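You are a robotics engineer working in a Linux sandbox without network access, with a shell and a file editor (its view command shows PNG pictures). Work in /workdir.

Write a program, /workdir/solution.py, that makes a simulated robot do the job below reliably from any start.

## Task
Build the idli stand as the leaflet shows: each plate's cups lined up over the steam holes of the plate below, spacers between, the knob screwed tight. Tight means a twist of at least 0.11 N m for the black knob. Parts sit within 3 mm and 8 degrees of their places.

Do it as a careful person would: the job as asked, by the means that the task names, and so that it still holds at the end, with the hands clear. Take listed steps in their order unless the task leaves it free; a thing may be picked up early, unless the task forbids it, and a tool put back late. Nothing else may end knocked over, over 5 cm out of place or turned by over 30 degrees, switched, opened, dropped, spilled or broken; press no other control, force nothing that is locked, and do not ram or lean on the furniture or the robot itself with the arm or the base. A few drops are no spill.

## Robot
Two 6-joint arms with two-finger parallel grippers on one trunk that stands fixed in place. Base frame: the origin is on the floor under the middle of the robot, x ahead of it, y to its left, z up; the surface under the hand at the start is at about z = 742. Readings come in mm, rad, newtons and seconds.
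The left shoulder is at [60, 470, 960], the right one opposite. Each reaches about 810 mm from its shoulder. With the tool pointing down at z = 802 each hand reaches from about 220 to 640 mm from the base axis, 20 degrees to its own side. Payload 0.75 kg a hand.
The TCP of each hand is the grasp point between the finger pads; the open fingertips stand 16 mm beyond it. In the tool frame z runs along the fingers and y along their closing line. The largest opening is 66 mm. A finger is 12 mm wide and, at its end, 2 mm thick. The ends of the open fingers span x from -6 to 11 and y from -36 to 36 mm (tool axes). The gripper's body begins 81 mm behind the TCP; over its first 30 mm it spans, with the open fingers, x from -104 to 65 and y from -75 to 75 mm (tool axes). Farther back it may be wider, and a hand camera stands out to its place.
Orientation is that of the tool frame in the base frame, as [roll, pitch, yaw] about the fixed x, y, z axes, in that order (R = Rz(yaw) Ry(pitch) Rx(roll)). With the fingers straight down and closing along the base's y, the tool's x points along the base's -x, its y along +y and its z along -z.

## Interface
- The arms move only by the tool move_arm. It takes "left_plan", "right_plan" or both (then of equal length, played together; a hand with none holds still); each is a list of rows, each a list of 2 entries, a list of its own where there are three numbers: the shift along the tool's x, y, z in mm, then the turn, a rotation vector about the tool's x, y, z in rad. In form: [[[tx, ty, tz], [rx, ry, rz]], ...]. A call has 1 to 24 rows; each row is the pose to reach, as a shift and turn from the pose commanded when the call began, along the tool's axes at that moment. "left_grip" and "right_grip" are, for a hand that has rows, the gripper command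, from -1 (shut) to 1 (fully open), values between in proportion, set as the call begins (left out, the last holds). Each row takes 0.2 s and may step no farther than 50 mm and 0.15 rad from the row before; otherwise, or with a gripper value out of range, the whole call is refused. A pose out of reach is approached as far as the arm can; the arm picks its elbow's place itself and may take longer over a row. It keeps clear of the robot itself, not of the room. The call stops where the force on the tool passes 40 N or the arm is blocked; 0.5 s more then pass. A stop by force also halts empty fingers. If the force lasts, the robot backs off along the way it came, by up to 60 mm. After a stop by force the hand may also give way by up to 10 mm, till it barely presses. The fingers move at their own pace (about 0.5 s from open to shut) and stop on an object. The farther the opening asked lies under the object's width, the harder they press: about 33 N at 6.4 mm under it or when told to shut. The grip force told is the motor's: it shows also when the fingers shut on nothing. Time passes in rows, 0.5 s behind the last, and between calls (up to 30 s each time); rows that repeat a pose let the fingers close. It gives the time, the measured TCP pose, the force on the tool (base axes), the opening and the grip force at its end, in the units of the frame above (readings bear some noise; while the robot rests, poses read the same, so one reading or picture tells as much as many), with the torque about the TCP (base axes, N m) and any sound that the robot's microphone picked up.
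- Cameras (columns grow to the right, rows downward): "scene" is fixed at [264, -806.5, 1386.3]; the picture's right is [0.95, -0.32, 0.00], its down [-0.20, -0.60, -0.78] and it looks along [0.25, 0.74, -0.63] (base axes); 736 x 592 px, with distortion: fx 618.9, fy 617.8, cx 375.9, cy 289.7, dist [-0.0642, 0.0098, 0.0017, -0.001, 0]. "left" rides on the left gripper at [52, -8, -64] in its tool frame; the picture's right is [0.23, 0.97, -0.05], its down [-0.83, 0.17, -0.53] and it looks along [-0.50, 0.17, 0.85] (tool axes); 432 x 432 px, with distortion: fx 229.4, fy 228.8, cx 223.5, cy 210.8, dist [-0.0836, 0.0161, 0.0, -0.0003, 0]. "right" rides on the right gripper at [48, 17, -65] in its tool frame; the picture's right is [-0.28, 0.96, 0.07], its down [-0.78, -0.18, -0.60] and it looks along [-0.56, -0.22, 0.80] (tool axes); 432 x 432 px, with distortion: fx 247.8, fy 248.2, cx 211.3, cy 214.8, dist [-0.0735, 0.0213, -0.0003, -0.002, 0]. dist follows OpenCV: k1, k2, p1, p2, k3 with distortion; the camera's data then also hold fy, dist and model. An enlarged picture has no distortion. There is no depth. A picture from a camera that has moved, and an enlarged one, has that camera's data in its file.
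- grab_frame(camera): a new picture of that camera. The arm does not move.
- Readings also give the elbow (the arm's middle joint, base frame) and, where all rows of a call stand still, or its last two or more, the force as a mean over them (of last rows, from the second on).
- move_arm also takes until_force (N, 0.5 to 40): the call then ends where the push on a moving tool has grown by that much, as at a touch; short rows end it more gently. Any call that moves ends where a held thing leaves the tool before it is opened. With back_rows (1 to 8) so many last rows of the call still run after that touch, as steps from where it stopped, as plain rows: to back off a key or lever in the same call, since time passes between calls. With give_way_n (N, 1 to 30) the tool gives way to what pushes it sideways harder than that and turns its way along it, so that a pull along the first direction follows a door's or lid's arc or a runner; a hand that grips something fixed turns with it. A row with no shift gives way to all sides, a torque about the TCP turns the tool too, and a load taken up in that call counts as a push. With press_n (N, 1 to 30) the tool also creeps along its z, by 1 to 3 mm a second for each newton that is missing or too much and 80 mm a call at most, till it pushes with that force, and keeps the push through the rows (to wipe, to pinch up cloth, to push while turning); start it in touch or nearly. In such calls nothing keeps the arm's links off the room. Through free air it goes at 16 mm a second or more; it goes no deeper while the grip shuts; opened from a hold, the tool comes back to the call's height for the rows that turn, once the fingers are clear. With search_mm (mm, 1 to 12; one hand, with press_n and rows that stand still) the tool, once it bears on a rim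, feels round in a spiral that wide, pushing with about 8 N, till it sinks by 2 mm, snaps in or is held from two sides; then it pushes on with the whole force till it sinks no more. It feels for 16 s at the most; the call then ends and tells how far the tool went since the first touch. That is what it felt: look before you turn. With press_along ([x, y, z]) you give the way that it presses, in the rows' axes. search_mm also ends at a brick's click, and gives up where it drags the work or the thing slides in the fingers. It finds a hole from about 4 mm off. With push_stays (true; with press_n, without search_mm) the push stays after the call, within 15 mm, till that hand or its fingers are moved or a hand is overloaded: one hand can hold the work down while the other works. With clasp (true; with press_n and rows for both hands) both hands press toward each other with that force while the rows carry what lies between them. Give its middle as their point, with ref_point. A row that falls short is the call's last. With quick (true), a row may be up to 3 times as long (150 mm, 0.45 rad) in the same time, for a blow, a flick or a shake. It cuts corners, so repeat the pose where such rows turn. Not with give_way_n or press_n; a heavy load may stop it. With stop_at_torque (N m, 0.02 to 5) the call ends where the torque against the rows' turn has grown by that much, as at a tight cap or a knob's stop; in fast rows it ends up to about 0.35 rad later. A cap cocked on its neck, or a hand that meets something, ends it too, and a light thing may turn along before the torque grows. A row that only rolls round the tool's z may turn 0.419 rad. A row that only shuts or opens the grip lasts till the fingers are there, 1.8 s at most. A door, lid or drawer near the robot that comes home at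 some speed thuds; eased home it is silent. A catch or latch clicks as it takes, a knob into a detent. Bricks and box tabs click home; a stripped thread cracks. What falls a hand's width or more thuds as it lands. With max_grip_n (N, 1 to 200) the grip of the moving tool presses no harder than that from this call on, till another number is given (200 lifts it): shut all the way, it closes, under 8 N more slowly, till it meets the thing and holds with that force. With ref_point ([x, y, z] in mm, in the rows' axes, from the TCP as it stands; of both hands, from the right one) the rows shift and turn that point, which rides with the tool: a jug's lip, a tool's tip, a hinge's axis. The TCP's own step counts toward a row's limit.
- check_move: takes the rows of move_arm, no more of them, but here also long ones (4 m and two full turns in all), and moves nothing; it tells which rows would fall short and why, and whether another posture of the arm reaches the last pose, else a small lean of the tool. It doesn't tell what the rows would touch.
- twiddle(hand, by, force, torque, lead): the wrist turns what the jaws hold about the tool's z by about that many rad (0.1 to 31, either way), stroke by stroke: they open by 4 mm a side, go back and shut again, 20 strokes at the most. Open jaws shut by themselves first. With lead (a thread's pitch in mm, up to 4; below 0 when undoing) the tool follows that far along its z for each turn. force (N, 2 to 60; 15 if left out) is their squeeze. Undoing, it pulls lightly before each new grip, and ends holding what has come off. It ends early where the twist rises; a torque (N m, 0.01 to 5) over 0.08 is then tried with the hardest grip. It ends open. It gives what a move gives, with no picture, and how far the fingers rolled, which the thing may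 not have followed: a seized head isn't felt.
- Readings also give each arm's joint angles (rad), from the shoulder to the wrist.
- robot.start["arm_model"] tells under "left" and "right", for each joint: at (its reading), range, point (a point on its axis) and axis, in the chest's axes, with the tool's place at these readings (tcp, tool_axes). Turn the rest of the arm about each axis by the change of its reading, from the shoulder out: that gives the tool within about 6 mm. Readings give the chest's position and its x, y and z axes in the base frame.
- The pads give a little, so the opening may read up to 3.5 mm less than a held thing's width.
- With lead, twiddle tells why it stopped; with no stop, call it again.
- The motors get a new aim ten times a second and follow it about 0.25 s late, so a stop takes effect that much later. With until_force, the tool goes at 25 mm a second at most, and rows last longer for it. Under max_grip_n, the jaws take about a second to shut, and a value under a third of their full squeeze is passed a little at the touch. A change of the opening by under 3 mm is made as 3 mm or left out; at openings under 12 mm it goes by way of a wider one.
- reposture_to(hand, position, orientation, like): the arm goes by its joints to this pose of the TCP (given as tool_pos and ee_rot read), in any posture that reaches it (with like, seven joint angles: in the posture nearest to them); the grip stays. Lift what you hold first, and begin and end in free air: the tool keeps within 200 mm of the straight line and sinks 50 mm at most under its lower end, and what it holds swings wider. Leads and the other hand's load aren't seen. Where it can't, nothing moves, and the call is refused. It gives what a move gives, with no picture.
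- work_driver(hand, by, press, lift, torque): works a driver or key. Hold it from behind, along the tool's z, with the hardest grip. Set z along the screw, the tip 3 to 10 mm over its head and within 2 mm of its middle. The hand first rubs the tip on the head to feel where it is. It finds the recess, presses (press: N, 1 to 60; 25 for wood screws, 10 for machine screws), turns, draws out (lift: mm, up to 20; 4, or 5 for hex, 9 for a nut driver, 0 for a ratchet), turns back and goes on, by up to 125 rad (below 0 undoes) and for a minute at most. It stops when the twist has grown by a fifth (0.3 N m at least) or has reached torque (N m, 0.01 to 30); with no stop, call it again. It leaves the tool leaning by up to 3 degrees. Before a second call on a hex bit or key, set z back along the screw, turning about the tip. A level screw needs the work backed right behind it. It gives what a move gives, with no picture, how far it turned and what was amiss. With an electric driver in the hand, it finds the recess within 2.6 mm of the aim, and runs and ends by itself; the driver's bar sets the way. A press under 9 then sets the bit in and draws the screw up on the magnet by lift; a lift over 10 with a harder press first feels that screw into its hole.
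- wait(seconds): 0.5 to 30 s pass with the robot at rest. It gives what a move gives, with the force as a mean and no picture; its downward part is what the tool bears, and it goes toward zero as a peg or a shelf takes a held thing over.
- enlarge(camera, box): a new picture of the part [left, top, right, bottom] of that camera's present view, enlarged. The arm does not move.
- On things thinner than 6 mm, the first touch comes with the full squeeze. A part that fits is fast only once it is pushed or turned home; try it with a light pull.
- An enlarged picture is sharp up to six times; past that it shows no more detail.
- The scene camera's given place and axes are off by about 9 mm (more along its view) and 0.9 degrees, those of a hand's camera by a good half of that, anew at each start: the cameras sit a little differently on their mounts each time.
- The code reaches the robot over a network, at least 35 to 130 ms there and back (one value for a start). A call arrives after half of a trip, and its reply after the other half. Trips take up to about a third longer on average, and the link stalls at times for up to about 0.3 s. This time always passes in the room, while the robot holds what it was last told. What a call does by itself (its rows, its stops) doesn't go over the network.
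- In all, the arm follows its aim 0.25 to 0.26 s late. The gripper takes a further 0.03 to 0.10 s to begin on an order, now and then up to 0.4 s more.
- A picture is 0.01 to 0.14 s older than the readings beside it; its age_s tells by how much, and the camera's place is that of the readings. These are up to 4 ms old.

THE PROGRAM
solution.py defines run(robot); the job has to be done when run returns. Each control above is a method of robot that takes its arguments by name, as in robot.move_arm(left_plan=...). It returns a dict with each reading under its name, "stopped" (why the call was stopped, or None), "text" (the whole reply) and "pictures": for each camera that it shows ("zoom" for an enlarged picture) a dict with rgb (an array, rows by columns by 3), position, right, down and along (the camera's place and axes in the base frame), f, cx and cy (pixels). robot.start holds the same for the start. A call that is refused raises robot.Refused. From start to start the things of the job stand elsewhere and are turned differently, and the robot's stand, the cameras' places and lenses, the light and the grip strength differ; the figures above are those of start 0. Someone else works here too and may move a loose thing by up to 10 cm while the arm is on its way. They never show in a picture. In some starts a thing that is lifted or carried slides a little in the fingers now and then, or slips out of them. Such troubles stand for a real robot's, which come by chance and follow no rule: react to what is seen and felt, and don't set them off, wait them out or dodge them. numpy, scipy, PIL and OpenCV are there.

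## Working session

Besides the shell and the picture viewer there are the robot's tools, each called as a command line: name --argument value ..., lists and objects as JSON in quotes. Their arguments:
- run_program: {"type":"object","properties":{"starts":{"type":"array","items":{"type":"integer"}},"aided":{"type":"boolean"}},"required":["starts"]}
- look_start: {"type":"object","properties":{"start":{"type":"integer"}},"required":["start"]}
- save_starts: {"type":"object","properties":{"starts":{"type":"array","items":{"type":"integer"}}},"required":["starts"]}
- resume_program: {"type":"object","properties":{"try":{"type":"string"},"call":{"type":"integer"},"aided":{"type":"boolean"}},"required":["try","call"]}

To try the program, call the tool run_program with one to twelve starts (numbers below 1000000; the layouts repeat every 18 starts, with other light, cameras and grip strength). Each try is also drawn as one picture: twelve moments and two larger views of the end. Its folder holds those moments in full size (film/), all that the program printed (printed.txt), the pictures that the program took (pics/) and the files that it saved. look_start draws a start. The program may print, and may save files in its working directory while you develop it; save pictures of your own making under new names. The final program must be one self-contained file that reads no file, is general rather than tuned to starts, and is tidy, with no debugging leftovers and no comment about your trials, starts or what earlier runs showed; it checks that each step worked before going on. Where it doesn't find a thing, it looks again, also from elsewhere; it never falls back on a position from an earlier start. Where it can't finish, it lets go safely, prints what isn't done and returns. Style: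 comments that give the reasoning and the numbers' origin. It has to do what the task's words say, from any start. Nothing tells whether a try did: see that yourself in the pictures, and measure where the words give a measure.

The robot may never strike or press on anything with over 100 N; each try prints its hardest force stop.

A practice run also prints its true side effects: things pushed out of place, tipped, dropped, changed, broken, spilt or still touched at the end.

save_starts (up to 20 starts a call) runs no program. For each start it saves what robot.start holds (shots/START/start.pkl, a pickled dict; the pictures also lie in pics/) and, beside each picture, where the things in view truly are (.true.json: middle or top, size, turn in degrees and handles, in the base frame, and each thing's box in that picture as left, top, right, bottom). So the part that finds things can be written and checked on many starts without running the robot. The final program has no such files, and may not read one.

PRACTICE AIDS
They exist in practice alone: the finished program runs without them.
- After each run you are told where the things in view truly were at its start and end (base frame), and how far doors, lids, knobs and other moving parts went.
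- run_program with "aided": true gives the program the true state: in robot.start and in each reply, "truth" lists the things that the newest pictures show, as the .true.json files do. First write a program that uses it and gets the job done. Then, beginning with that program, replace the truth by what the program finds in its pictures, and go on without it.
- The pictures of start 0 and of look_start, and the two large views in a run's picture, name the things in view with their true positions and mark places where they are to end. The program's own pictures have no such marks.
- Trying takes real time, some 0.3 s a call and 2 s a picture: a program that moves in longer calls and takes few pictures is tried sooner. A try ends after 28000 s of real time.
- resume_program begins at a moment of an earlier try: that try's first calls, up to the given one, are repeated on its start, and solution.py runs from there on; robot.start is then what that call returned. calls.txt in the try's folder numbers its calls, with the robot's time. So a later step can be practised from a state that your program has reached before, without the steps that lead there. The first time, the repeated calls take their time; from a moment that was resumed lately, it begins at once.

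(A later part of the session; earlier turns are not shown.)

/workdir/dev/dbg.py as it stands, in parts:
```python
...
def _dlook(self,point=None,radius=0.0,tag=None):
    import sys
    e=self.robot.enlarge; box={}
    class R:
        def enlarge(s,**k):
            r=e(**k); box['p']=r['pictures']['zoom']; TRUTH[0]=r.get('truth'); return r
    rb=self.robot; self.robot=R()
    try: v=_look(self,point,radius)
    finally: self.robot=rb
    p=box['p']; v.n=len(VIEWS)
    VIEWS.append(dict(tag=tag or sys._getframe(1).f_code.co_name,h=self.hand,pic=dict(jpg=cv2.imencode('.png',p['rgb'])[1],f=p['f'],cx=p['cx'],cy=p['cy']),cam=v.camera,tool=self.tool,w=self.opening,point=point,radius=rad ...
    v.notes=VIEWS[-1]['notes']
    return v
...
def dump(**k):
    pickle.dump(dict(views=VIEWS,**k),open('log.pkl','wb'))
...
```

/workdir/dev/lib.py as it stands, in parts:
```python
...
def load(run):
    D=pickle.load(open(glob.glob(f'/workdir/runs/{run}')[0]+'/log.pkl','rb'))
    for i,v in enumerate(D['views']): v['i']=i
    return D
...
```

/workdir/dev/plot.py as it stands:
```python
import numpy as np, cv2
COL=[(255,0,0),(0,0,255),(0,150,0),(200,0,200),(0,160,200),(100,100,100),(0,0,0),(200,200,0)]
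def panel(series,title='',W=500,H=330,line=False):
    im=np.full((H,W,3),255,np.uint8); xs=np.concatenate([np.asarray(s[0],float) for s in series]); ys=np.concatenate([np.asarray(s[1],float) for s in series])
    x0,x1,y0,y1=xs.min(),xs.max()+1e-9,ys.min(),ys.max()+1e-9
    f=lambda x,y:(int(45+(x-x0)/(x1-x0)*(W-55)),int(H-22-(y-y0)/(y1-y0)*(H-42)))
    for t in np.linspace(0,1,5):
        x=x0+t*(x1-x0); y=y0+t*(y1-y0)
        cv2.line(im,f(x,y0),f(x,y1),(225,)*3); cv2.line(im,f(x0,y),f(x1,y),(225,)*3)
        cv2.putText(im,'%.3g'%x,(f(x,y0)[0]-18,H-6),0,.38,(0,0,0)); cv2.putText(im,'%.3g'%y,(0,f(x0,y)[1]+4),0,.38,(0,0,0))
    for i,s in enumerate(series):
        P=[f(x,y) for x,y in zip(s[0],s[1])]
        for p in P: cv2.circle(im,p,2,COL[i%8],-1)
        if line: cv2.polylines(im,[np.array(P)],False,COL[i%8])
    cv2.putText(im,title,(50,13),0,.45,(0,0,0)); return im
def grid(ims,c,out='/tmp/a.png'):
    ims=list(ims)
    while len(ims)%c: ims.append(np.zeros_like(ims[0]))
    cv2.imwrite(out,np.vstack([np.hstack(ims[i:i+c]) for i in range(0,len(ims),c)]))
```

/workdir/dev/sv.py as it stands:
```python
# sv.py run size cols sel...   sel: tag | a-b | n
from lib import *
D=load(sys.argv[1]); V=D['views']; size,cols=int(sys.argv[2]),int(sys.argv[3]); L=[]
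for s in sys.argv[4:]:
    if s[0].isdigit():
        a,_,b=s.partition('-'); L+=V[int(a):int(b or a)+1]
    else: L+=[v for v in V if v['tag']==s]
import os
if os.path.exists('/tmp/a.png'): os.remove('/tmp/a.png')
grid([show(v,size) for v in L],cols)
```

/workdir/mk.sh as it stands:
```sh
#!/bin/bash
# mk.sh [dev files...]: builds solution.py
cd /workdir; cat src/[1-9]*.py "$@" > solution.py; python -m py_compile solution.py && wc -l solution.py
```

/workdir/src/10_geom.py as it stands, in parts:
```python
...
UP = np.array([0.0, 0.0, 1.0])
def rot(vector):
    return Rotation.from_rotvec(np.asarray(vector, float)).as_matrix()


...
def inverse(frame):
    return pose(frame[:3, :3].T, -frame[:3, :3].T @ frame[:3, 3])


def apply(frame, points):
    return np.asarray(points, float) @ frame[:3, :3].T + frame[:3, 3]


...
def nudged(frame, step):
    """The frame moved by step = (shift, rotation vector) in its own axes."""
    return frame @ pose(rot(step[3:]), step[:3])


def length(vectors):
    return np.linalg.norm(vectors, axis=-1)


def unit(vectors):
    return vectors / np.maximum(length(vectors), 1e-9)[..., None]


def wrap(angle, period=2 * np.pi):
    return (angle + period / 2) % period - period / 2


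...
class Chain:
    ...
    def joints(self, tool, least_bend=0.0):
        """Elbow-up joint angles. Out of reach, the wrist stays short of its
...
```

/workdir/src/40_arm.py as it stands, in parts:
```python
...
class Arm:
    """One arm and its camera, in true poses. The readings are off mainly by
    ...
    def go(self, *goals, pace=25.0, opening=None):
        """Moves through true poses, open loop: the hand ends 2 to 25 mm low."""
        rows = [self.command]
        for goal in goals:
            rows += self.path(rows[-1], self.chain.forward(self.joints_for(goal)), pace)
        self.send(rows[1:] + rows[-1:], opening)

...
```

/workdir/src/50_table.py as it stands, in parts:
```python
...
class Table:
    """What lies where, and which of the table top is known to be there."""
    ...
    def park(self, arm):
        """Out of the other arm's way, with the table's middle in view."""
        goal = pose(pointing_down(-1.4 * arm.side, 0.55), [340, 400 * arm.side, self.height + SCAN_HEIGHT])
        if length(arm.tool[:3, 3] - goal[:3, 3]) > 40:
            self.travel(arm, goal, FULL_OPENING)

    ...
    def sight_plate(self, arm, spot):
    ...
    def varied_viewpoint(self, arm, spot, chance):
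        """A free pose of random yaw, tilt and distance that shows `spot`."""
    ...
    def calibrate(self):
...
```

```bash
cd /workdir; cut -c1-190 runs/011_start0/printed.txt | grep -v '^ *$'
```

```text
128s v51   calibrate -> n 32 misfit [2.1  3.54 5.91] tips 8 scale 0.964 z 742.4
180s v98   scan -> foot[493. -54. 742.] plate[442. 269. 754.] spacer[346. 111. 742.] spacer[374. 127. 742.] plate[509.  97. 753.] knob[297.  -7. 742.] spacer[ 265. -150.  742.] plate[ 508. -
183s v100   inspect -> right count 0 [493.11 -53.96 742.42] z/s 0.0 [0.56]
183s v100 move ======= knob[297.  -7. 742.](([ 330. -190.], [ 380. -180.], [ 290. -220.], [ 360. -230.]))
183s v100 pick right knob[297.  -7. 742.] tilt 0.00 turn 0.03 slack 0.31
188s v102   track -> knob w 44.0 [0.72] [-0.38  0.2   0.  ] [0.   0.   0.11]
199s v103   track -> knob w 26.0 [0.67] [-0.41  0.18  0.62] [-0.05  0.23  0.1 ]
203s v104   track -> knob w 26.0 [0.68] [-0.03  0.03  0.02] [0.11 0.07 0.06]
213s v104   lower -> True gap [-0.01  0.6   0.74] lag 1.2 tilt 0.01 turn -0.02 slack 0.42 w 26.0
217s v104 move ======= foot[493. -54. 742.](([330. -10.]))
Looking the table over again: the stand is not where it was.
279s v152   scan -> foot[493. -54. 742.] plate[442. 269. 754.] spacer[346. 111. 742.] spacer[374. 127. 742.] plate[508.  97. 752.] knob[ 328. -188.  742.] spacer[ 265. -149.  742.] plate[ 50
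282s v154   inspect -> right count 0 [492.95 -53.71 742.42] z/s 0.0 [0.56]
282s v154 move ======= foot[493. -54. 742.](([330. -10.]))
283s v156   inspect -> right count 0 [493.12 -53.83 742.42] z/s 0.0 [0.55]
283s v156 pick right foot[493. -54. 742.] tilt 0.30 turn 0.00 slack 0.35
Looking the table over again: the hand does not get to a foot.
359s v200   scan -> foot[493. -54. 742.] plate[442. 269. 754.] spacer[346. 111. 742.] spacer[374. 128. 742.] plate[508.  97. 753.] knob[ 329. -188.  742.] spacer[ 265. -150.  742.] plate[ 50
362s v202   inspect -> right count 0 [493.06 -54.02 742.42] z/s 0.0 [0.55]
362s v202 move ======= foot[493. -54. 742.](([330. -10.]))
364s v204   inspect -> right count 0 [492.93 -54.23 742.42] z/s 0.0 [0.56]
364s v204 pick right foot[493. -54. 742.] tilt 0.30 turn 0.00 slack 0.35
400s v204   lower -> False gap [1.39 3.15 1.5 ] lag 7.1 tilt 0.30 turn -0.01 slack 0.50 w 5.0
406s v206   inspect -> right count 0 [332.85  -6.61 742.42] z/s 0.0 [0.70]
406s v206 add =========== plate
413s v208   inspect -> left count 0 [330.44  -4.89 742.42] z/s 0.0 [0.75]
422s v211   find_tip -> [331.73  -6.65 871.47] rel [ 1.29 -1.75 -3.08] 0.82 0.75 0.85
422s v212   watch_stand -> ([330.74  -5.38 742.42], 0.88)
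422s v212 pick left plate[508.  97. 753.] tilt 0.20 turn 0.00 slack 0.21
428s v214   track -> plate w 34.0 [0.93] [-0.79 -0.57 -0.03] [0.   0.   0.06]
437s v215   track -> plate w 14.6 [0.91] [-0.77  0.64 -0.21] [0.5  0.39 0.68]
444s v216   track -> plate w 14.6 [0.84] [-0.    0.03  0.08] [ 0.04 -0.15  0.01]
447s v217   watch_stand -> ([330.49  -5.29 742.42], 0.86)
465s v217   lower -> True gap [ 0.11  0.59 -0.77] lag -5.0 tilt 0.19 turn -0.14 slack 0.49 w 14.6
478s v217   lower -> True gap [ 0.26 -0.19  0.16] lag -4.6 tilt 0.19 turn -0.14 slack 0.37 w 14.6
484s v219   inspect -> left count 1 [331.42  -6.16 764.32] lean [-0.58 -0.29] yaw 165.1 z/s 22.7 [0.21]
484s v219 add =========== spacer
486s v221   inspect -> left count 1 [331.27  -6.17 764.17] lean [-0.03 -0.24] yaw 165.1 z/s 22.6 [0.19]
495s v224   find_tip -> [331.59  -6.79 871.34] rel [ 0.32 -0.62 -3.21] 0.68 0.76 0.76
495s v225   watch_stand -> ([331.01  -3.77 764.17], 0.69)
495s v225 pick left spacer[346. 111. 742.] tilt 0.10 turn 0.87 slack 0.49
502s v227   track -> spacer w 30.0 [0.79] [0.   0.48 0.  ] [0. 0. 0.]
512s v228   track -> spacer w 16.2 [0.90] [ 0.85 -0.24 -1.33] [ 0.1 -0.2  0. ]
518s v229   track -> spacer w 16.2 [0.91] [ 0.15  0.05 -0.22] [0.03 0.03 0.  ]
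521s v230   watch_stand -> ([331.08  -3.76 764.17], 0.71)
531s v230   lower -> True gap [ 0.16 -0.24 -0.  ] lag -5.0 tilt 0.09 turn -0.02 slack 0.42 w 16.2
545s v230   lower -> True gap [ 0.23  0.48 -0.68] lag -4.8 tilt 0.09 turn -0.02 slack 0.31 w 16.2
551s v232   inspect -> left count 2 [331.41  -6.16 764.17] lean [-0.5  -0.32] yaw 165.1 z/s 22.6 [0.65]
551s v232 add =========== plate
552s v234   inspect -> left count 2 [331.41  -6.16 764.16] lean [-0.49 -0.29] yaw 165.1 z/s 22.5 [0.65]
561s v237   find_tip -> [331.41  -6.7  872.47] rel [-0.   -0.54 -2.08] 0.66 0.75 0.80
561s v238   watch_stand -> ([330.96  -3.79 764.16], 0.72)
561s v238 pick left plate[442. 269. 754.] tilt 0.01 turn -0.00 slack 0.53
567s v240   track -> plate w 34.0 [0.94] [-0.09 -0.79 -0.86] [ 0.   -0.    0.16]
580s v241   track -> plate w 13.9 [0.91] [ 0.11  1.27 -0.4 ] [-0.06 -0.38 -0.34]
589s v242   track -> plate w 13.9 [0.76] [-0.11  0.09 -0.28] [ 0.33 -0.55 -0.08]
592s v243   watch_stand -> ([331.13  -3.72 764.16], 0.73)
604s v243   lower -> True gap [-0.45  0.12 -0.12] lag -6.6 tilt 0.01 turn -0.12 slack 0.34 w 13.9
616s v243   lower -> True gap [0.11 0.31 0.69] lag -4.8 tilt 0.01 turn -0.12 slack 0.26 w 13.9
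622s v245   inspect -> left count 3 [331.98  -6.38 791.99] lean [0.04 0.58] yaw 105.2 z/s 51.4 [0.14]
622s v245 add =========== spacer
624s v247   inspect -> left count 3 [331.95  -6.4  792.08] lean [0.06 0.62] yaw 105.2 z/s 51.5 [0.15]
632s v250   find_tip -> [331.5   -6.98 871.05] rel [-0.46 -0.58 -3.5 ] 0.79 0.80 0.86
632s v251   watch_stand -> ([331.96  -3.22 792.08], 0.60)
632s v251 pick left spacer[374. 128. 742.] tilt 0.00 turn 0.00 slack 0.43
638s v253   track -> spacer w 29.8 [0.87] [0.72 0.45 0.  ] [0. 0. 0.]
648s v254   track -> spacer w 16.0 [0.94] [ 0.81  0.06 -1.29] [0.27 0.11 0.  ]
655s v255   track -> spacer w 16.0 [0.89] [ 0.11 -0.08 -0.21] [-0.05  0.    0.  ]
658s v256   watch_stand -> ([331.94  -3.24 792.08], 0.61)
670s v256   lower -> True gap [-0.24  1.13 -1.04] lag -5.9 tilt 0.00 turn -0.04 slack 0.33 w 16.0
679s v256   lower -> True gap [ 1.   -0.37 -0.03] lag -4.7 tilt 0.00 turn -0.04 slack 0.27 w 16.0
684s v258   inspect -> left count 4 [331.63  -6.53 791.83] lean [-0.05  0.21] yaw 105.1 z/s 51.2 [0.65]
684s v258 add =========== plate
692s v260   inspect -> right count 4 [332.49  -7.42 794.78] lean [-0.33 -0.51] yaw -134.7 z/s 54.3 [0.63]
701s v263   find_tip -> [332.52  -7.1  873.63] rel [ 0.03  0.31 -0.92] 0.51 0.56 0.60
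701s v264   watch_stand -> ([330.51  -9.42 794.78], 0.64)
701s v264 pick right plate[ 508. -245.  752.] tilt 0.00 turn -0.00 slack 0.35
706s v266   track -> plate w 34.0 [0.86] [ 0.4  -0.62  0.11] [-0.   0.   0.1]
715s v267   track -> plate w 14.6 [0.81] [ 0.18  0.2  -0.97] [ 0.54 -0.96 -0.29]
723s v268   track -> plate w 14.6 [0.69] [-0.05 -0.06  0.13] [-0.41  0.08 -0.05]
727s v269   watch_stand -> ([330.29  -2.86 794.78], 0.60)
Looking the table over again: the stand has moved.
746s v269   lower -> True gap [ 0.17 -0.49  0.5 ] lag -4.0 tilt 0.02 turn 0.01 slack 0.35 w 14.3
808s v304   scan -> foot[332.  -7. 742.] knob[ 328. -188.  742.] spacer[ 265. -149.  742.] plate[ 508. -245.  752.] plate[ 327. -370.  754.]
811s v306   inspect -> right count 4 [332.56  -7.2  795.21] lean [-0.2  -0.33] yaw -134.7 z/s 54.7 [0.65]
811s v306 move ======= foot[333.  -7. 742.](([330. -10.]))
813s v308   inspect -> right count 4 [332.57  -7.18 795.42] lean [ 0.01 -0.09] yaw -134.7 z/s 55.0 [0.67]
813s v308 pick right foot[333.  -7. 742.] tilt 0.00 turn -0.00 slack 0.36
851s v308   lower -> True gap [0.21 0.69 0.79] lag -6.4 tilt 0.01 turn 0.00 slack 0.36 w 5.0
857s v310   inspect -> right count 4 [329.94  -9.43 794.88] lean [-0.17 -0.61] yaw -134.0 z/s 54.4 [0.62]
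857s v310 add =========== plate
858s v312   inspect -> right count 4 [329.93  -9.54 795.15] lean [-0.19 -0.35] yaw -134.1 z/s 54.7 [0.64]
867s v315   find_tip -> [330.29  -9.32 873.5 ] rel [ 0.36  0.22 -1.05] 0.62 0.59 0.64
867s v316   watch_stand -> ([327.93 -11.13 795.15], 0.61)
867s v316 pick right plate[ 508. -245.  752.] tilt 0.00 turn -0.17 slack 0.35
872s v318   track -> plate w 34.0 [0.85] [-0.57 -0.23 -0.  ] [-0.    0.   -0.01]
Looking the table over again: the hand does not get to a plate.
```

```bash
cd /workdir && wc -l src/*; cut -c1-150 runs/011_start1/printed.txt | grep -v '^ *$' | grep -v scan; cd dev; python sv.py 011_start0 360 5 100 106 232 264 269
```

```text
  125 src/10_geom.py
  167 src/20_view.py
  104 src/30_parts.py
  263 src/40_arm.py
  197 src/50_table.py
  132 src/60_plan.py
   83 src/70_hand.py
  227 src/80_job.py
 1298 total
88s v45   calibrate -> n 21 misfit [1.3  2.2  3.91] tips 8 scale 0.999 z 748.1
140s v95   inspect -> right count 0 [ 560.49 -162.97  748.1 ] z/s 0.0 [0.55]
140s v95 move ======= foot[ 560. -163.  748.](([410. -70.]))
Looking the table over again: the stand is not where it was.
201s v150   inspect -> right count 0 [ 560.14 -162.95  748.1 ] z/s 0.0 [0.56]
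201s v150 move ======= foot[ 560. -163.  748.](([410. -70.]))
202s v152   inspect -> right count 0 [ 560.38 -163.21  748.1 ] z/s 0.0 [0.56]
202s v152 pick right foot[ 560. -163.  748.] tilt 0.20 turn 0.00 slack 0.32
238s v152   lower -> False gap [1.17 1.77 1.3 ] lag 6.9 tilt 0.20 turn -0.03 slack 0.53 w 5.5
244s v154   inspect -> right count 0 [412.6  -67.72 748.1 ] z/s 0.0 [0.70]
244s v154 add =========== plate
Looking the table over again: the stand is not where it was.
310s v202   inspect -> right count 0 [412.28 -67.55 748.1 ] z/s 0.0 [0.66]
310s v202 add =========== plate
Looking the table over again: the stand is not where it was.
377s v253   inspect -> right count 0 [412.46 -67.55 748.1 ] z/s 0.0 [0.67]
377s v253 move ======= foot[412. -68. 748.](([410. -70.]))
378s v255   inspect -> right count 0 [412.57 -67.83 748.1 ] z/s 0.0 [0.67]
378s v255 pick right foot[413. -68. 748.] tilt 0.00 turn 0.00 slack 0.37
419s v255   lower -> True gap [0.31 0.39 0.73] lag 5.7 tilt 0.00 turn 0.00 slack 0.37 w 5.5
425s v257   inspect -> right count 0 [410.2  -69.82 748.1 ] z/s 0.0 [0.65]
425s v257 add =========== plate
Looking the table over again: the stand is not where it was.
```

View /tmp/a.png

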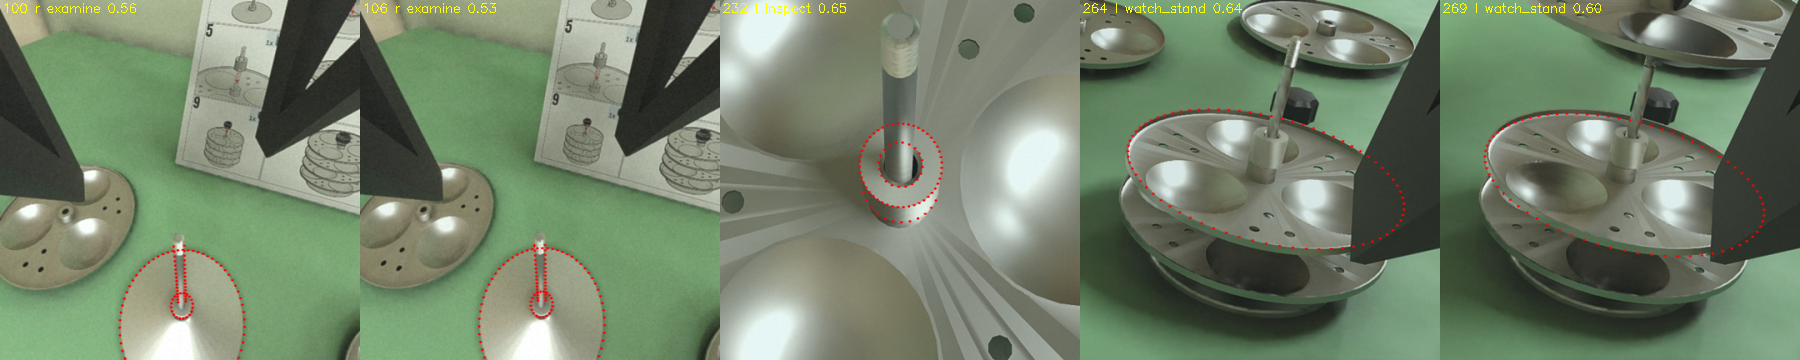

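```bash
cd /workdir && sed -i "s/tool=self.tool,w=self.opening/tool=self.tool,reading=self.reading,command=self.command,w=self.opening/" dev/dbg.py && cat > dev/e8.py <<'E'

def run(robot):
    arms=[Arm(robot,h) for h in ('left','right')]; T=Table(arms); S=T.survey; extra=[]
    add=S.add_plate
    def add2(arm,view,plate,n): add(arm,view,plate,n); extra.append((view.n,arm.chain.joints(arm.command)))
    S.add_plate=add2
    try:
        T.calibrate(); n0=len(S.sightings); ch=np.random.default_rng(5)
        for arm in arms:
            for k in range(32):
                spot=S.plates[k//8%len(S.plates)][:2]; tool=T.varied_viewpoint(arm,spot,ch)
                if tool is not None: arm.go(tool,pace=40); T.sight_plate(arm,spot)
            T.park(arm)
    except Exception: traceback.print_exc()
    dump(start=robot.start,n0=n0,extra=extra,plates=S.plates,sight=[(s[0].hand,)+s[1:] for s in S.sightings],tips=[(s[0].hand,)+s[1:] for s in S.tips])
E
./mk.sh dev/dbg.py dev/e8.py
```

```text
1357 solution.py
```

run_program --starts '[0,3,5,8]' --aided true

```text
start 0: the program ran to its end; ended at 309 s after 205 calls; force stops 0; side effects: none; picture: runs/012_start0/film.png
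truly, at the start (base frame, mm): idli stand foot middle [493.0, -49.0, 808.0], turned -9.0 degrees; idli plate middle [507.0, 101.0, 752.0], turned -77.0 degrees; steel spacer middle [344.0, 114.0, 750.0], turned 44.0 degrees; idli plate middle [509.0, -240.0, 752.0], turned -27.0 degrees; steel spacer middle [372.0, 131.0, 750.0], turned 6.0 degrees; idli plate middle [439.0, 274.0, 752.0], turned -4.0 degrees; steel spacer middle [266.0, -149.0, 750.0], turned -101.0 degrees; idli plate middle [328.0, -366.0, 752.0], turned -75.0 degrees; black knob middle [295.0, -5.0, 755.0], turned -92.0 degrees; leaflet middle [761.0, -154.0, 876.0], turned -82.0 degrees
truly, at the end (base frame, mm): idli stand foot middle [493.0, -49.0, 808.0], turned -9.0 degrees; idli plate middle [507.0, 101.0, 752.0], turned -77.0 degrees; steel spacer middle [344.0, 114.0, 750.0], turned 44.0 degrees; idli plate middle [509.0, -240.0, 752.0], turned -27.0 degrees; steel spacer middle [372.0, 131.0, 750.0], turned 6.0 degrees; idli plate middle [439.0, 274.0, 752.0], turned -4.0 degrees; steel spacer middle [266.0, -149.0, 750.0], turned -101.0 degrees; idli plate middle [328.0, -366.0, 752.0], turned -75.0 degrees; black knob middle [295.0, -5.0, 755.0], turned -92.0 degrees

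start 3: the program ran to its end; ended at 307 s after 210 calls; force stops 0; side effects: none; picture: runs/012_start3/film.png
truly, at the start (base frame, mm): idli stand foot middle [453.0, -14.0, 812.0], turned -97.0 degrees; idli plate middle [537.0, 146.0, 755.0], turned -86.0 degrees; steel spacer middle [311.0, -22.0, 753.0], turned -125.0 degrees; idli plate middle [545.0, -231.0, 755.0], turned -62.0 degrees; steel spacer middle [408.0, 62.0, 753.0], turned -108.0 degrees; idli plate middle [384.0, 205.0, 755.0], turned 17.0 degrees; steel spacer middle [305.0, -125.0, 753.0], turned -77.0 degrees; idli plate middle [349.0, -376.0, 755.0], turned -82.0 degrees; black knob middle [387.0, -173.0, 758.0], turned -56.0 degrees
truly, at the end (base frame, mm): idli stand foot middle [453.0, -14.0, 812.0], turned -97.0 degrees; idli plate middle [537.0, 146.0, 755.0], turned -86.0 degrees; steel spacer middle [311.0, -22.0, 753.0], turned -125.0 degrees; idli plate middle [545.0, -231.0, 755.0], turned -62.0 degrees; steel spacer middle [408.0, 62.0, 753.0], turned -108.0 degrees; idli plate middle [384.0, 205.0, 755.0], turned 17.0 degrees; steel spacer middle [305.0, -125.0, 753.0], turned -77.0 degrees; idli plate middle [349.0, -376.0, 755.0], turned -82.0 degrees; black knob middle [387.0, -173.0, 758.0], turned -56.0 degrees

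start 5: the program ran to its end; ended at 278 s after 213 calls; force stops 0; side effects: none; picture: runs/012_start5/film.png
truly, at the start (base frame, mm): idli stand foot middle [474.0, 27.0, 802.0], turned -94.0 degrees; idli plate middle [548.0, 200.0, 747.0], turned -74.0 degrees; steel spacer middle [259.0, 151.0, 744.0], turned -46.0 degrees; idli plate middle [539.0, -175.0, 747.0], turned -33.0 degrees; steel spacer middle [392.0, 84.0, 744.0], turned -50.0 degrees; idli plate middle [363.0, 382.0, 747.0], turned -5.0 degrees; steel spacer middle [310.0, -133.0, 744.0], turned -50.0 degrees; idli plate middle [330.0, -271.0, 747.0], turned -83.0 degrees; black knob middle [331.0, 60.0, 750.0], turned 127.0 degrees
truly, at the end (base frame, mm): idli stand foot middle [474.0, 27.0, 802.0], turned -94.0 degrees; idli plate middle [548.0, 200.0, 747.0], turned -74.0 degrees; steel spacer middle [259.0, 151.0, 744.0], turned -46.0 degrees; idli plate middle [539.0, -175.0, 747.0], turned -33.0 degrees; steel spacer middle [392.0, 84.0, 744.0], turned -50.0 degrees; idli plate middle [363.0, 382.0, 747.0], turned -5.0 degrees; steel spacer middle [310.0, -133.0, 744.0], turned -50.0 degrees; idli plate middle [330.0, -271.0, 747.0], turned -83.0 degrees; black knob middle [331.0, 60.0, 750.0], turned 127.0 degrees

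start 8: the program ran to its end; ended at 312 s after 218 calls; force stops 0; side effects: none; picture: runs/012_start8/film.png
truly, at the start (base frame, mm): idli stand foot middle [559.0, -51.0, 798.0], turned 7.0 degrees; idli plate middle [521.0, 142.0, 741.0], turned -94.0 degrees; steel spacer middle [283.0, -3.0, 739.0], turned -127.0 degrees; idli plate middle [493.0, -258.0, 741.0], turned -49.0 degrees; steel spacer middle [424.0, -28.0, 739.0], turned 132.0 degrees; idli plate middle [332.0, 218.0, 741.0], turned 11.0 degrees; steel spacer middle [340.0, -238.0, 739.0], turned 60.0 degrees; idli plate middle [338.0, -385.0, 741.0], turned -76.0 degrees; black knob middle [272.0, -46.0, 744.0], turned 79.0 degrees
truly, at the end (base frame, mm): idli stand foot middle [559.0, -51.0, 798.0], turned 7.0 degrees; idli plate middle [521.0, 142.0, 741.0], turned -94.0 degrees; steel spacer middle [283.0, -3.0, 739.0], turned -127.0 degrees; idli plate middle [493.0, -258.0, 741.0], turned -49.0 degrees; steel spacer middle [424.0, -28.0, 739.0], turned 132.0 degrees; idli plate middle [332.0, 218.0, 741.0], turned 11.0 degrees; steel spacer middle [340.0, -238.0, 739.0], turned 60.0 degrees; idli plate middle [338.0, -385.0, 741.0], turned -76.0 degrees; black knob middle [272.0, -46.0, 744.0], turned 79.0 degrees
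```

```bash
cd /workdir/dev && cat > cal4.py <<'E'
from lib import *
import os
def fwd(ch,Q,dl=(0,0,0),sh=np.zeros(3)):
    Rz=lambda a:Rotation.from_rotvec(np.outer(a,[0,0,1])).as_matrix(); Ry=lambda a:Rotation.from_rotvec(np.outer(a,[0,1,0])).as_matrix()
    W=Rz(Q[:,0]); U=W@Ry(Q[:,1]+ch.crank); F=W@Ry(Q[:,1]+Q[:,2]); T=F@Rz(Q[:,3])@Ry(Q[:,4])@Rz(Q[:,5])
    return T,(ch.upper+dl[0])*U[:,:,2]+(ch.fore+dl[1])*F[:,:,2]+(ch.hand+dl[2])*T[:,:,2],U,F,W
G=dict(zero=[.05]*6,cam=[7]*3+[.02]*3,base=[1]*3,base2=[5]*3,tilt=[.02]*2,grav=[.03]*3,gravw=[.03]*2,len=[3]*2,gain=[.01]*6,back=[.003]*6,depth=[.01],ecc=[.005]*12)
def fitit(D,groups,n=None,show=False):
    st=D['start']
    class F: start=st
    A={h:Arm(F,h) for h in ('left','right')}
    S={}
    for h in A:
        I=[i for i,s in enumerate(D['sight']) if s[0]==h]
        S[h]=(np.array([D['sight'][i][1] for i in I]),np.array([D['sight'][i][2] for i in I]),np.array([D['sight'][i][3] for i in I]),np.array([D['extra'][i][1] for i in I]),np.array(I))
    sig=np.concatenate([G[g] for g in groups]); m=len(sig); pl=np.array(D['plates']).ravel()
    x0=np.r_[np.zeros(2*m),.96,742,pl]; sg=np.r_[sig,sig,.05,15,[100,100,1]*(len(pl)//3)]
    def parts(x):
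        p={g:np.zeros(len(v)) for g,v in G.items()}; k=0
        for g in groups: p[g]=x[k:k+len(G[g])]; k+=len(G[g])
        return p
    def res(x):
        out=np.zeros((len(D['sight']),6)); tips=[]; s,z=x[2*m:2*m+2]; PL=x[2*m+2:].reshape(-1,3); dist=np.zeros(len(out))
        for j,h in enumerate(A):
            p=parts(x[j*m:]); Q,seen,num,C,I=S[h]; a=A[h]; T,pos,U,Fo,W=fwd(a.chain,Q)
            q=Q+p['zero']+p['gain']*(Q-Q.mean(0))+p['back']*np.sign(C-Q-np.median(C-Q,0)*[0,1,1,0,0,0])+p['ecc'][:6]*np.sin(2*Q)+p['ecc'][6:]*np.cos(2*Q)
            r=lambda M:(M[:,:,2]*W[:,:,0]).sum(1)
            q[:,1]+=p['grav'][0]*r(U)+p['grav'][1]*(r(Fo)+.4*r(T)); q[:,2]+=p['grav'][2]*(r(Fo)+.4*r(T))
            tq=np.cross(T[:,:,2],-UP); q[:,3]+=p['gravw'][0]*(tq*Fo[:,:,2]).sum(1); q[:,4]+=p['gravw'][1]*(tq*unit(np.cross(Fo[:,:,2],T[:,:,2]))).sum(1)
            T,pos=fwd(a.chain,q,np.r_[p['len'],0])[:2]; B=rot(np.r_[p['tilt'],0]); T=B@T; pos=pos@B.T+a.chain.shoulder+p['base']+p['base2']
            M=nudged(a.given_mount,p['cam']); Rp=T@M[:3,:3]@seen[:,:3,:3]; ray=np.einsum('nij,nj->ni',T@M[:3,:3],seen[:,:3,3]*s*(1+p['depth'])); pp=pos+T@M[:3,3]+ray
            out[I]=np.c_[pp-np.c_[PL[num,:2],np.full(len(Q),z+11*s)],Rp[:,:2,2]*1000,1000*wrap(np.arctan2(Rp[:,1,0],Rp[:,0,0])-PL[num,2],2*np.pi/3)]; dist[I]=length(ray)
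            for hh,tip,ry in D['tips']:
                if hh==h: l=apply(inverse(M),tip); tips.append((l-ry*l[2])/.2)
        return out,np.ravel(tips),dist
    w=np.array([4,4,4,.5,.5,.5]); use=np.arange(len(D['sight']))<(n or 999)
    r=least_squares(lambda x:(lambda o:np.r_[(o[0][use]*w).ravel(),o[1],(x-x0)/sg])(res(x)),x0,x_scale=sg,max_nfev=8)
    r=least_squares(lambda x:(lambda o:np.r_[(o[0][use]*w).ravel(),o[1],(x-x0)/sg])(res(x)),r.x,x_scale=sg,max_nfev=12,loss='soft_l1',f_scale=2)
    o,t,d=res(r.x); tr=np.array([t['centre'] for t in st['truth'] if t['name']=='idli plate']); PL=r.x[2*m+2:].reshape(-1,3)
    e=np.array([p[:2]-tr[length(tr[:,:2]-p[:2]).argmin(),:2] for p in PL])
    print(f"  {'+'.join(groups[3:]):28s} cost {r.cost:6.0f} rms",np.sqrt((o**2).mean(0)),'xyerr',np.abs(e).max().round(1),'s %.3f dz %.1f'%(r.x[2*m],r.x[2*m+1]-st['truth'][0]['foot_top_z'][0]))
    if show:
        for j in (0,1): p=parts(r.x[j*m:]); print('      ',{g:(p[g]*(1000 if G[g][0]<.5 else 1)).round(1).tolist() for g in groups[2:]})
    return o,d,S
if __name__=='__main__':
  for s in (0,3,5,8):
    D=load(f'012_start{s}'); print(s,len(D['sight']),D['n0'],D['start']['truth'][0]['size'])
    B=['zero','cam','base']
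    for ex in ([],['base2'],['tilt'],['grav','gravw'],['len'],['gain'],['back'],['depth'],['ecc']): fitit(D,B+ex)
    fitit(D,B+['base2','tilt','grav','gravw','len','gain','back','depth'],show=True)
E
python cal4.py
```

```text
0 84 32 [104.0, 104.0, 132.0]
                               cost    382 rms [0.24 0.36 0.5  3.36 2.31 0.98] xyerr 4.2 s 0.964 dz 0.5
  base2                        cost    380 rms [0.24 0.36 0.5  3.36 2.31 0.98] xyerr 4.1 s 0.964 dz 0.5
  tilt                         cost    140 rms [0.21 0.24 0.22 1.3  1.43 0.74] xyerr 3.4 s 0.965 dz -0.1
  grav+gravw                   cost    260 rms [0.27 0.29 0.31 2.54 2.13 0.91] xyerr 4.3 s 0.965 dz -0.1
  len                          cost    363 rms [0.25 0.31 0.53 3.15 2.18 0.9 ] xyerr 5.7 s 0.967 dz -0.2
  gain                         cost    303 rms [0.29 0.28 0.4  2.9  1.94 0.82] xyerr 6.0 s 0.966 dz 0.1
  back                         cost    376 rms [0.24 0.36 0.49 3.36 2.26 0.99] xyerr 4.2 s 0.964 dz 0.6
  depth                        cost    382 rms [0.24 0.36 0.5  3.36 2.31 0.97] xyerr 4.2 s 0.964 dz 0.5
  ecc                          cost    302 rms [0.28 0.28 0.4  2.88 2.   0.87] xyerr 5.0 s 0.964 dz 0.4
  base2+tilt+grav+gravw+len+gain+back+depth cost    124 rms [0.19 0.23 0.21 1.21 1.39 0.74] xyerr 3.9 s 0.968 dz -0.4
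       {'base': [-0.0, -0.0, 0.0], 'base2': [-0.0, -0.4, 0.5], 'tilt': [2.2, 12.5], 'grav': [3.6, -4.5, 6.7], 'gravw': [5.5, -0.6], 'len': [0.9, 0.6], 'gain': [1.2, -1.5, 1.3, 3.2, 1.4, 0.3], 'back': [0.0, -0.0, 0.2, 0.2, 0.2, 0.1], 'depth': [0.1]}
       {'base': [0.0, 0.0, -0.0], 'base2': [0.0, 0.4, -0.4], 'tilt': [-3.1, -4.2], 'grav': [2.6, 1.1, -2.6], 'gravw': [0.2, 0.1], 'len': [0.7, 0.9], 'gain': [0.5, -1.3, 0.6, 0.9, 0.5, 0.1], 'back': [0.0, 0.1, 0.1, 0.2, 0.0, 0.2], 'depth': [0.2]}
3 87 31 [105.0, 105.0, 134.0]
                               cost    195 rms [0.25 0.25 0.28 1.83 1.41 0.84] xyerr 10.9 s 0.978 dz -0.3
  base2                        cost    194 rms [0.25 0.25 0.28 1.84 1.4  0.83] xyerr 10.5 s 0.978 dz -0.5
  tilt                         cost    174 rms [0.24 0.24 0.24 1.6  1.51 0.85] xyerr 11.1 s 0.977 dz -0.4
  grav+gravw                   cost    183 rms [0.25 0.24 0.26 1.69 1.51 0.87] xyerr 10.9 s 0.978 dz -0.6
  len                          cost    190 rms [0.25 0.24 0.28 1.77 1.41 0.86] xyerr 9.6 s 0.981 dz -0.8
  gain                         cost    187 rms [0.25 0.24 0.27 1.74 1.47 0.86] xyerr 11.0 s 0.979 dz -0.8
  back                         cost    190 rms [0.24 0.25 0.27 1.83 1.41 0.78] xyerr 10.9 s 0.978 dz -0.4
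  depth                        cost    195 rms [0.25 0.25 0.28 1.83 1.41 0.84] xyerr 10.9 s 0.977 dz -0.3
  ecc                          cost    181 rms [0.24 0.24 0.26 1.74 1.48 0.82] xyerr 11.0 s 0.978 dz -0.8
  base2+tilt+grav+gravw+len+gain+back+depth cost    147 rms [0.22 0.22 0.22 1.55 1.35 0.85] xyerr 9.1 s 0.984 dz -1.2
       {'base': [-0.0, 0.1, 0.0], 'base2': [-0.4, 3.6, 0.4], 'tilt': [-2.3, -1.0], 'grav': [-1.1, -7.9, 10.3], 'gravw': [0.4, -1.0], 'len': [2.0, 2.0], 'gain': [1.5, 2.0, 0.2, -0.4, 0.7, 0.4], 'back': [0.0, 0.1, 0.2, 0.2, 0.1, -0.2], 'depth': [1.4]}
       {'base': [0.0, -0.1, -0.0], 'base2': [0.4, -3.6, -0.6], 'tilt': [0.4, 2.5], 'grav': [-4.9, 5.1, -6.2], 'gravw': [-1.3, 1.3], 'len': [1.4, 2.0], 'gain': [0.0, 6.8, 1.9, -0.1, 1.7, 0.5], 'back': [0.1, -0.0, 0.0, 0.3, 0.1, 0.3], 'depth': [-0.5]}
5 87 31 [103.0, 103.0, 131.0]
                               cost    201 rms [0.25 0.25 0.3  1.68 1.75 0.86] xyerr 8.2 s 0.956 dz 0.7
  base2                        cost    200 rms [0.25 0.25 0.3  1.68 1.75 0.86] xyerr 8.0 s 0.956 dz 0.9
  tilt                         cost    163 rms [0.25 0.25 0.23 1.44 1.61 0.82] xyerr 8.1 s 0.956 dz 0.9
  grav+gravw                   cost    180 rms [0.24 0.25 0.26 1.48 1.75 0.85] xyerr 8.3 s 0.956 dz 0.9
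  len                          cost    198 rms [0.25 0.25 0.3  1.6  1.76 0.85] xyerr 8.3 s 0.956 dz 0.6
  gain                         cost    185 rms [0.25 0.23 0.28 1.57 1.77 0.85] xyerr 8.5 s 0.956 dz 0.7
  back                         cost    186 rms [0.24 0.23 0.29 1.61 1.74 0.84] xyerr 8.2 s 0.956 dz 0.8
  depth                        cost    201 rms [0.25 0.25 0.3  1.67 1.75 0.87] xyerr 8.2 s 0.956 dz 0.7
  ecc                          cost    176 rms [0.24 0.23 0.27 1.49 1.7  0.83] xyerr 8.3 s 0.956 dz 0.9
  base2+tilt+grav+gravw+len+gain+back+depth cost    144 rms [0.23 0.21 0.22 1.36 1.55 0.75] xyerr 7.5 s 0.957 dz 1.4
       {'base': [0.0, 0.0, 0.0], 'base2': [0.2, 1.2, 0.5], 'tilt': [0.0, -2.6], 'grav': [-2.3, -3.4, 5.2], 'gravw': [-1.1, -3.6], 'len': [0.7, 0.4], 'gain': [1.2, 1.0, -1.5, -2.2, -2.1, 0.2], 'back': [0.0, -0.1, 0.1, 0.0, 0.2, -0.1], 'depth': [0.2]}
       {'base': [-0.0, -0.0, -0.0], 'base2': [-0.3, -1.2, -0.1], 'tilt': [-0.8, 2.2], 'grav': [4.7, -4.5, 5.1], 'gravw': [-0.3, -2.1], 'len': [0.1, 0.3], 'gain': [1.3, -0.2, 2.2, -0.1, -0.2, 0.0], 'back': [0.1, -0.1, -0.2, -0.2, 0.1, -0.1], 'depth': [-0.2]}
8 88 32 [106.0, 106.0, 135.0]
                               cost    158 rms [0.2  0.21 0.22 1.55 1.3  0.84] xyerr 4.4 s 0.987 dz -0.2
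  base2                        cost    158 rms [0.2  0.21 0.22 1.55 1.3  0.84] xyerr 4.3 s 0.987 dz 0.3
  tilt                         cost    136 rms [0.2  0.2  0.18 1.28 1.3  0.81] xyerr 4.4 s 0.987 dz -0.3
  grav+gravw                   cost    143 rms [0.2  0.2  0.2  1.31 1.42 0.83] xyerr 4.3 s 0.987 dz -0.6
  len                          cost    156 rms [0.2  0.21 0.22 1.51 1.3  0.84] xyerr 3.7 s 0.989 dz -0.5
  gain                         cost    145 rms [0.2  0.19 0.21 1.29 1.4  0.85] xyerr 4.3 s 0.988 dz -0.8
  back                         cost    147 rms [0.19 0.2  0.22 1.53 1.28 0.83] xyerr 4.4 s 0.987 dz -0.3
  depth                        cost    156 rms [0.2  0.21 0.22 1.55 1.31 0.84] xyerr 4.4 s 0.987 dz -0.2
  ecc                          cost    140 rms [0.2  0.19 0.2  1.32 1.35 0.87] xyerr 4.3 s 0.987 dz -0.5
  base2+tilt+grav+gravw+len+gain+back+depth cost    112 rms [0.19 0.19 0.17 1.18 1.16 0.79] xyerr 3.3 s 0.991 dz -0.5
       {'base': [-0.0, 0.1, 0.1], 'base2': [-0.1, 2.5, 1.5], 'tilt': [-0.1, 1.5], 'grav': [6.9, -5.8, 9.7], 'gravw': [1.6, -1.7], 'len': [0.8, 1.1], 'gain': [-0.4, -3.9, 1.6, 0.9, 0.2, -0.2], 'back': [0.0, 0.2, 0.2, -0.5, 0.2, 0.2], 'depth': [2.3]}
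       {'base': [0.0, -0.1, -0.0], 'base2': [0.1, -2.5, -0.3], 'tilt': [2.4, -1.0], 'grav': [-0.9, -0.1, 1.3], 'gravw': [-4.3, -1.6], 'len': [1.0, 1.4], 'gain': [0.2, 1.5, 0.7, -2.8, 0.4, 0.2], 'back': [0.1, 0.1, 0.0, 0.1, -0.1, 0.3], 'depth': [-1.1]}
```

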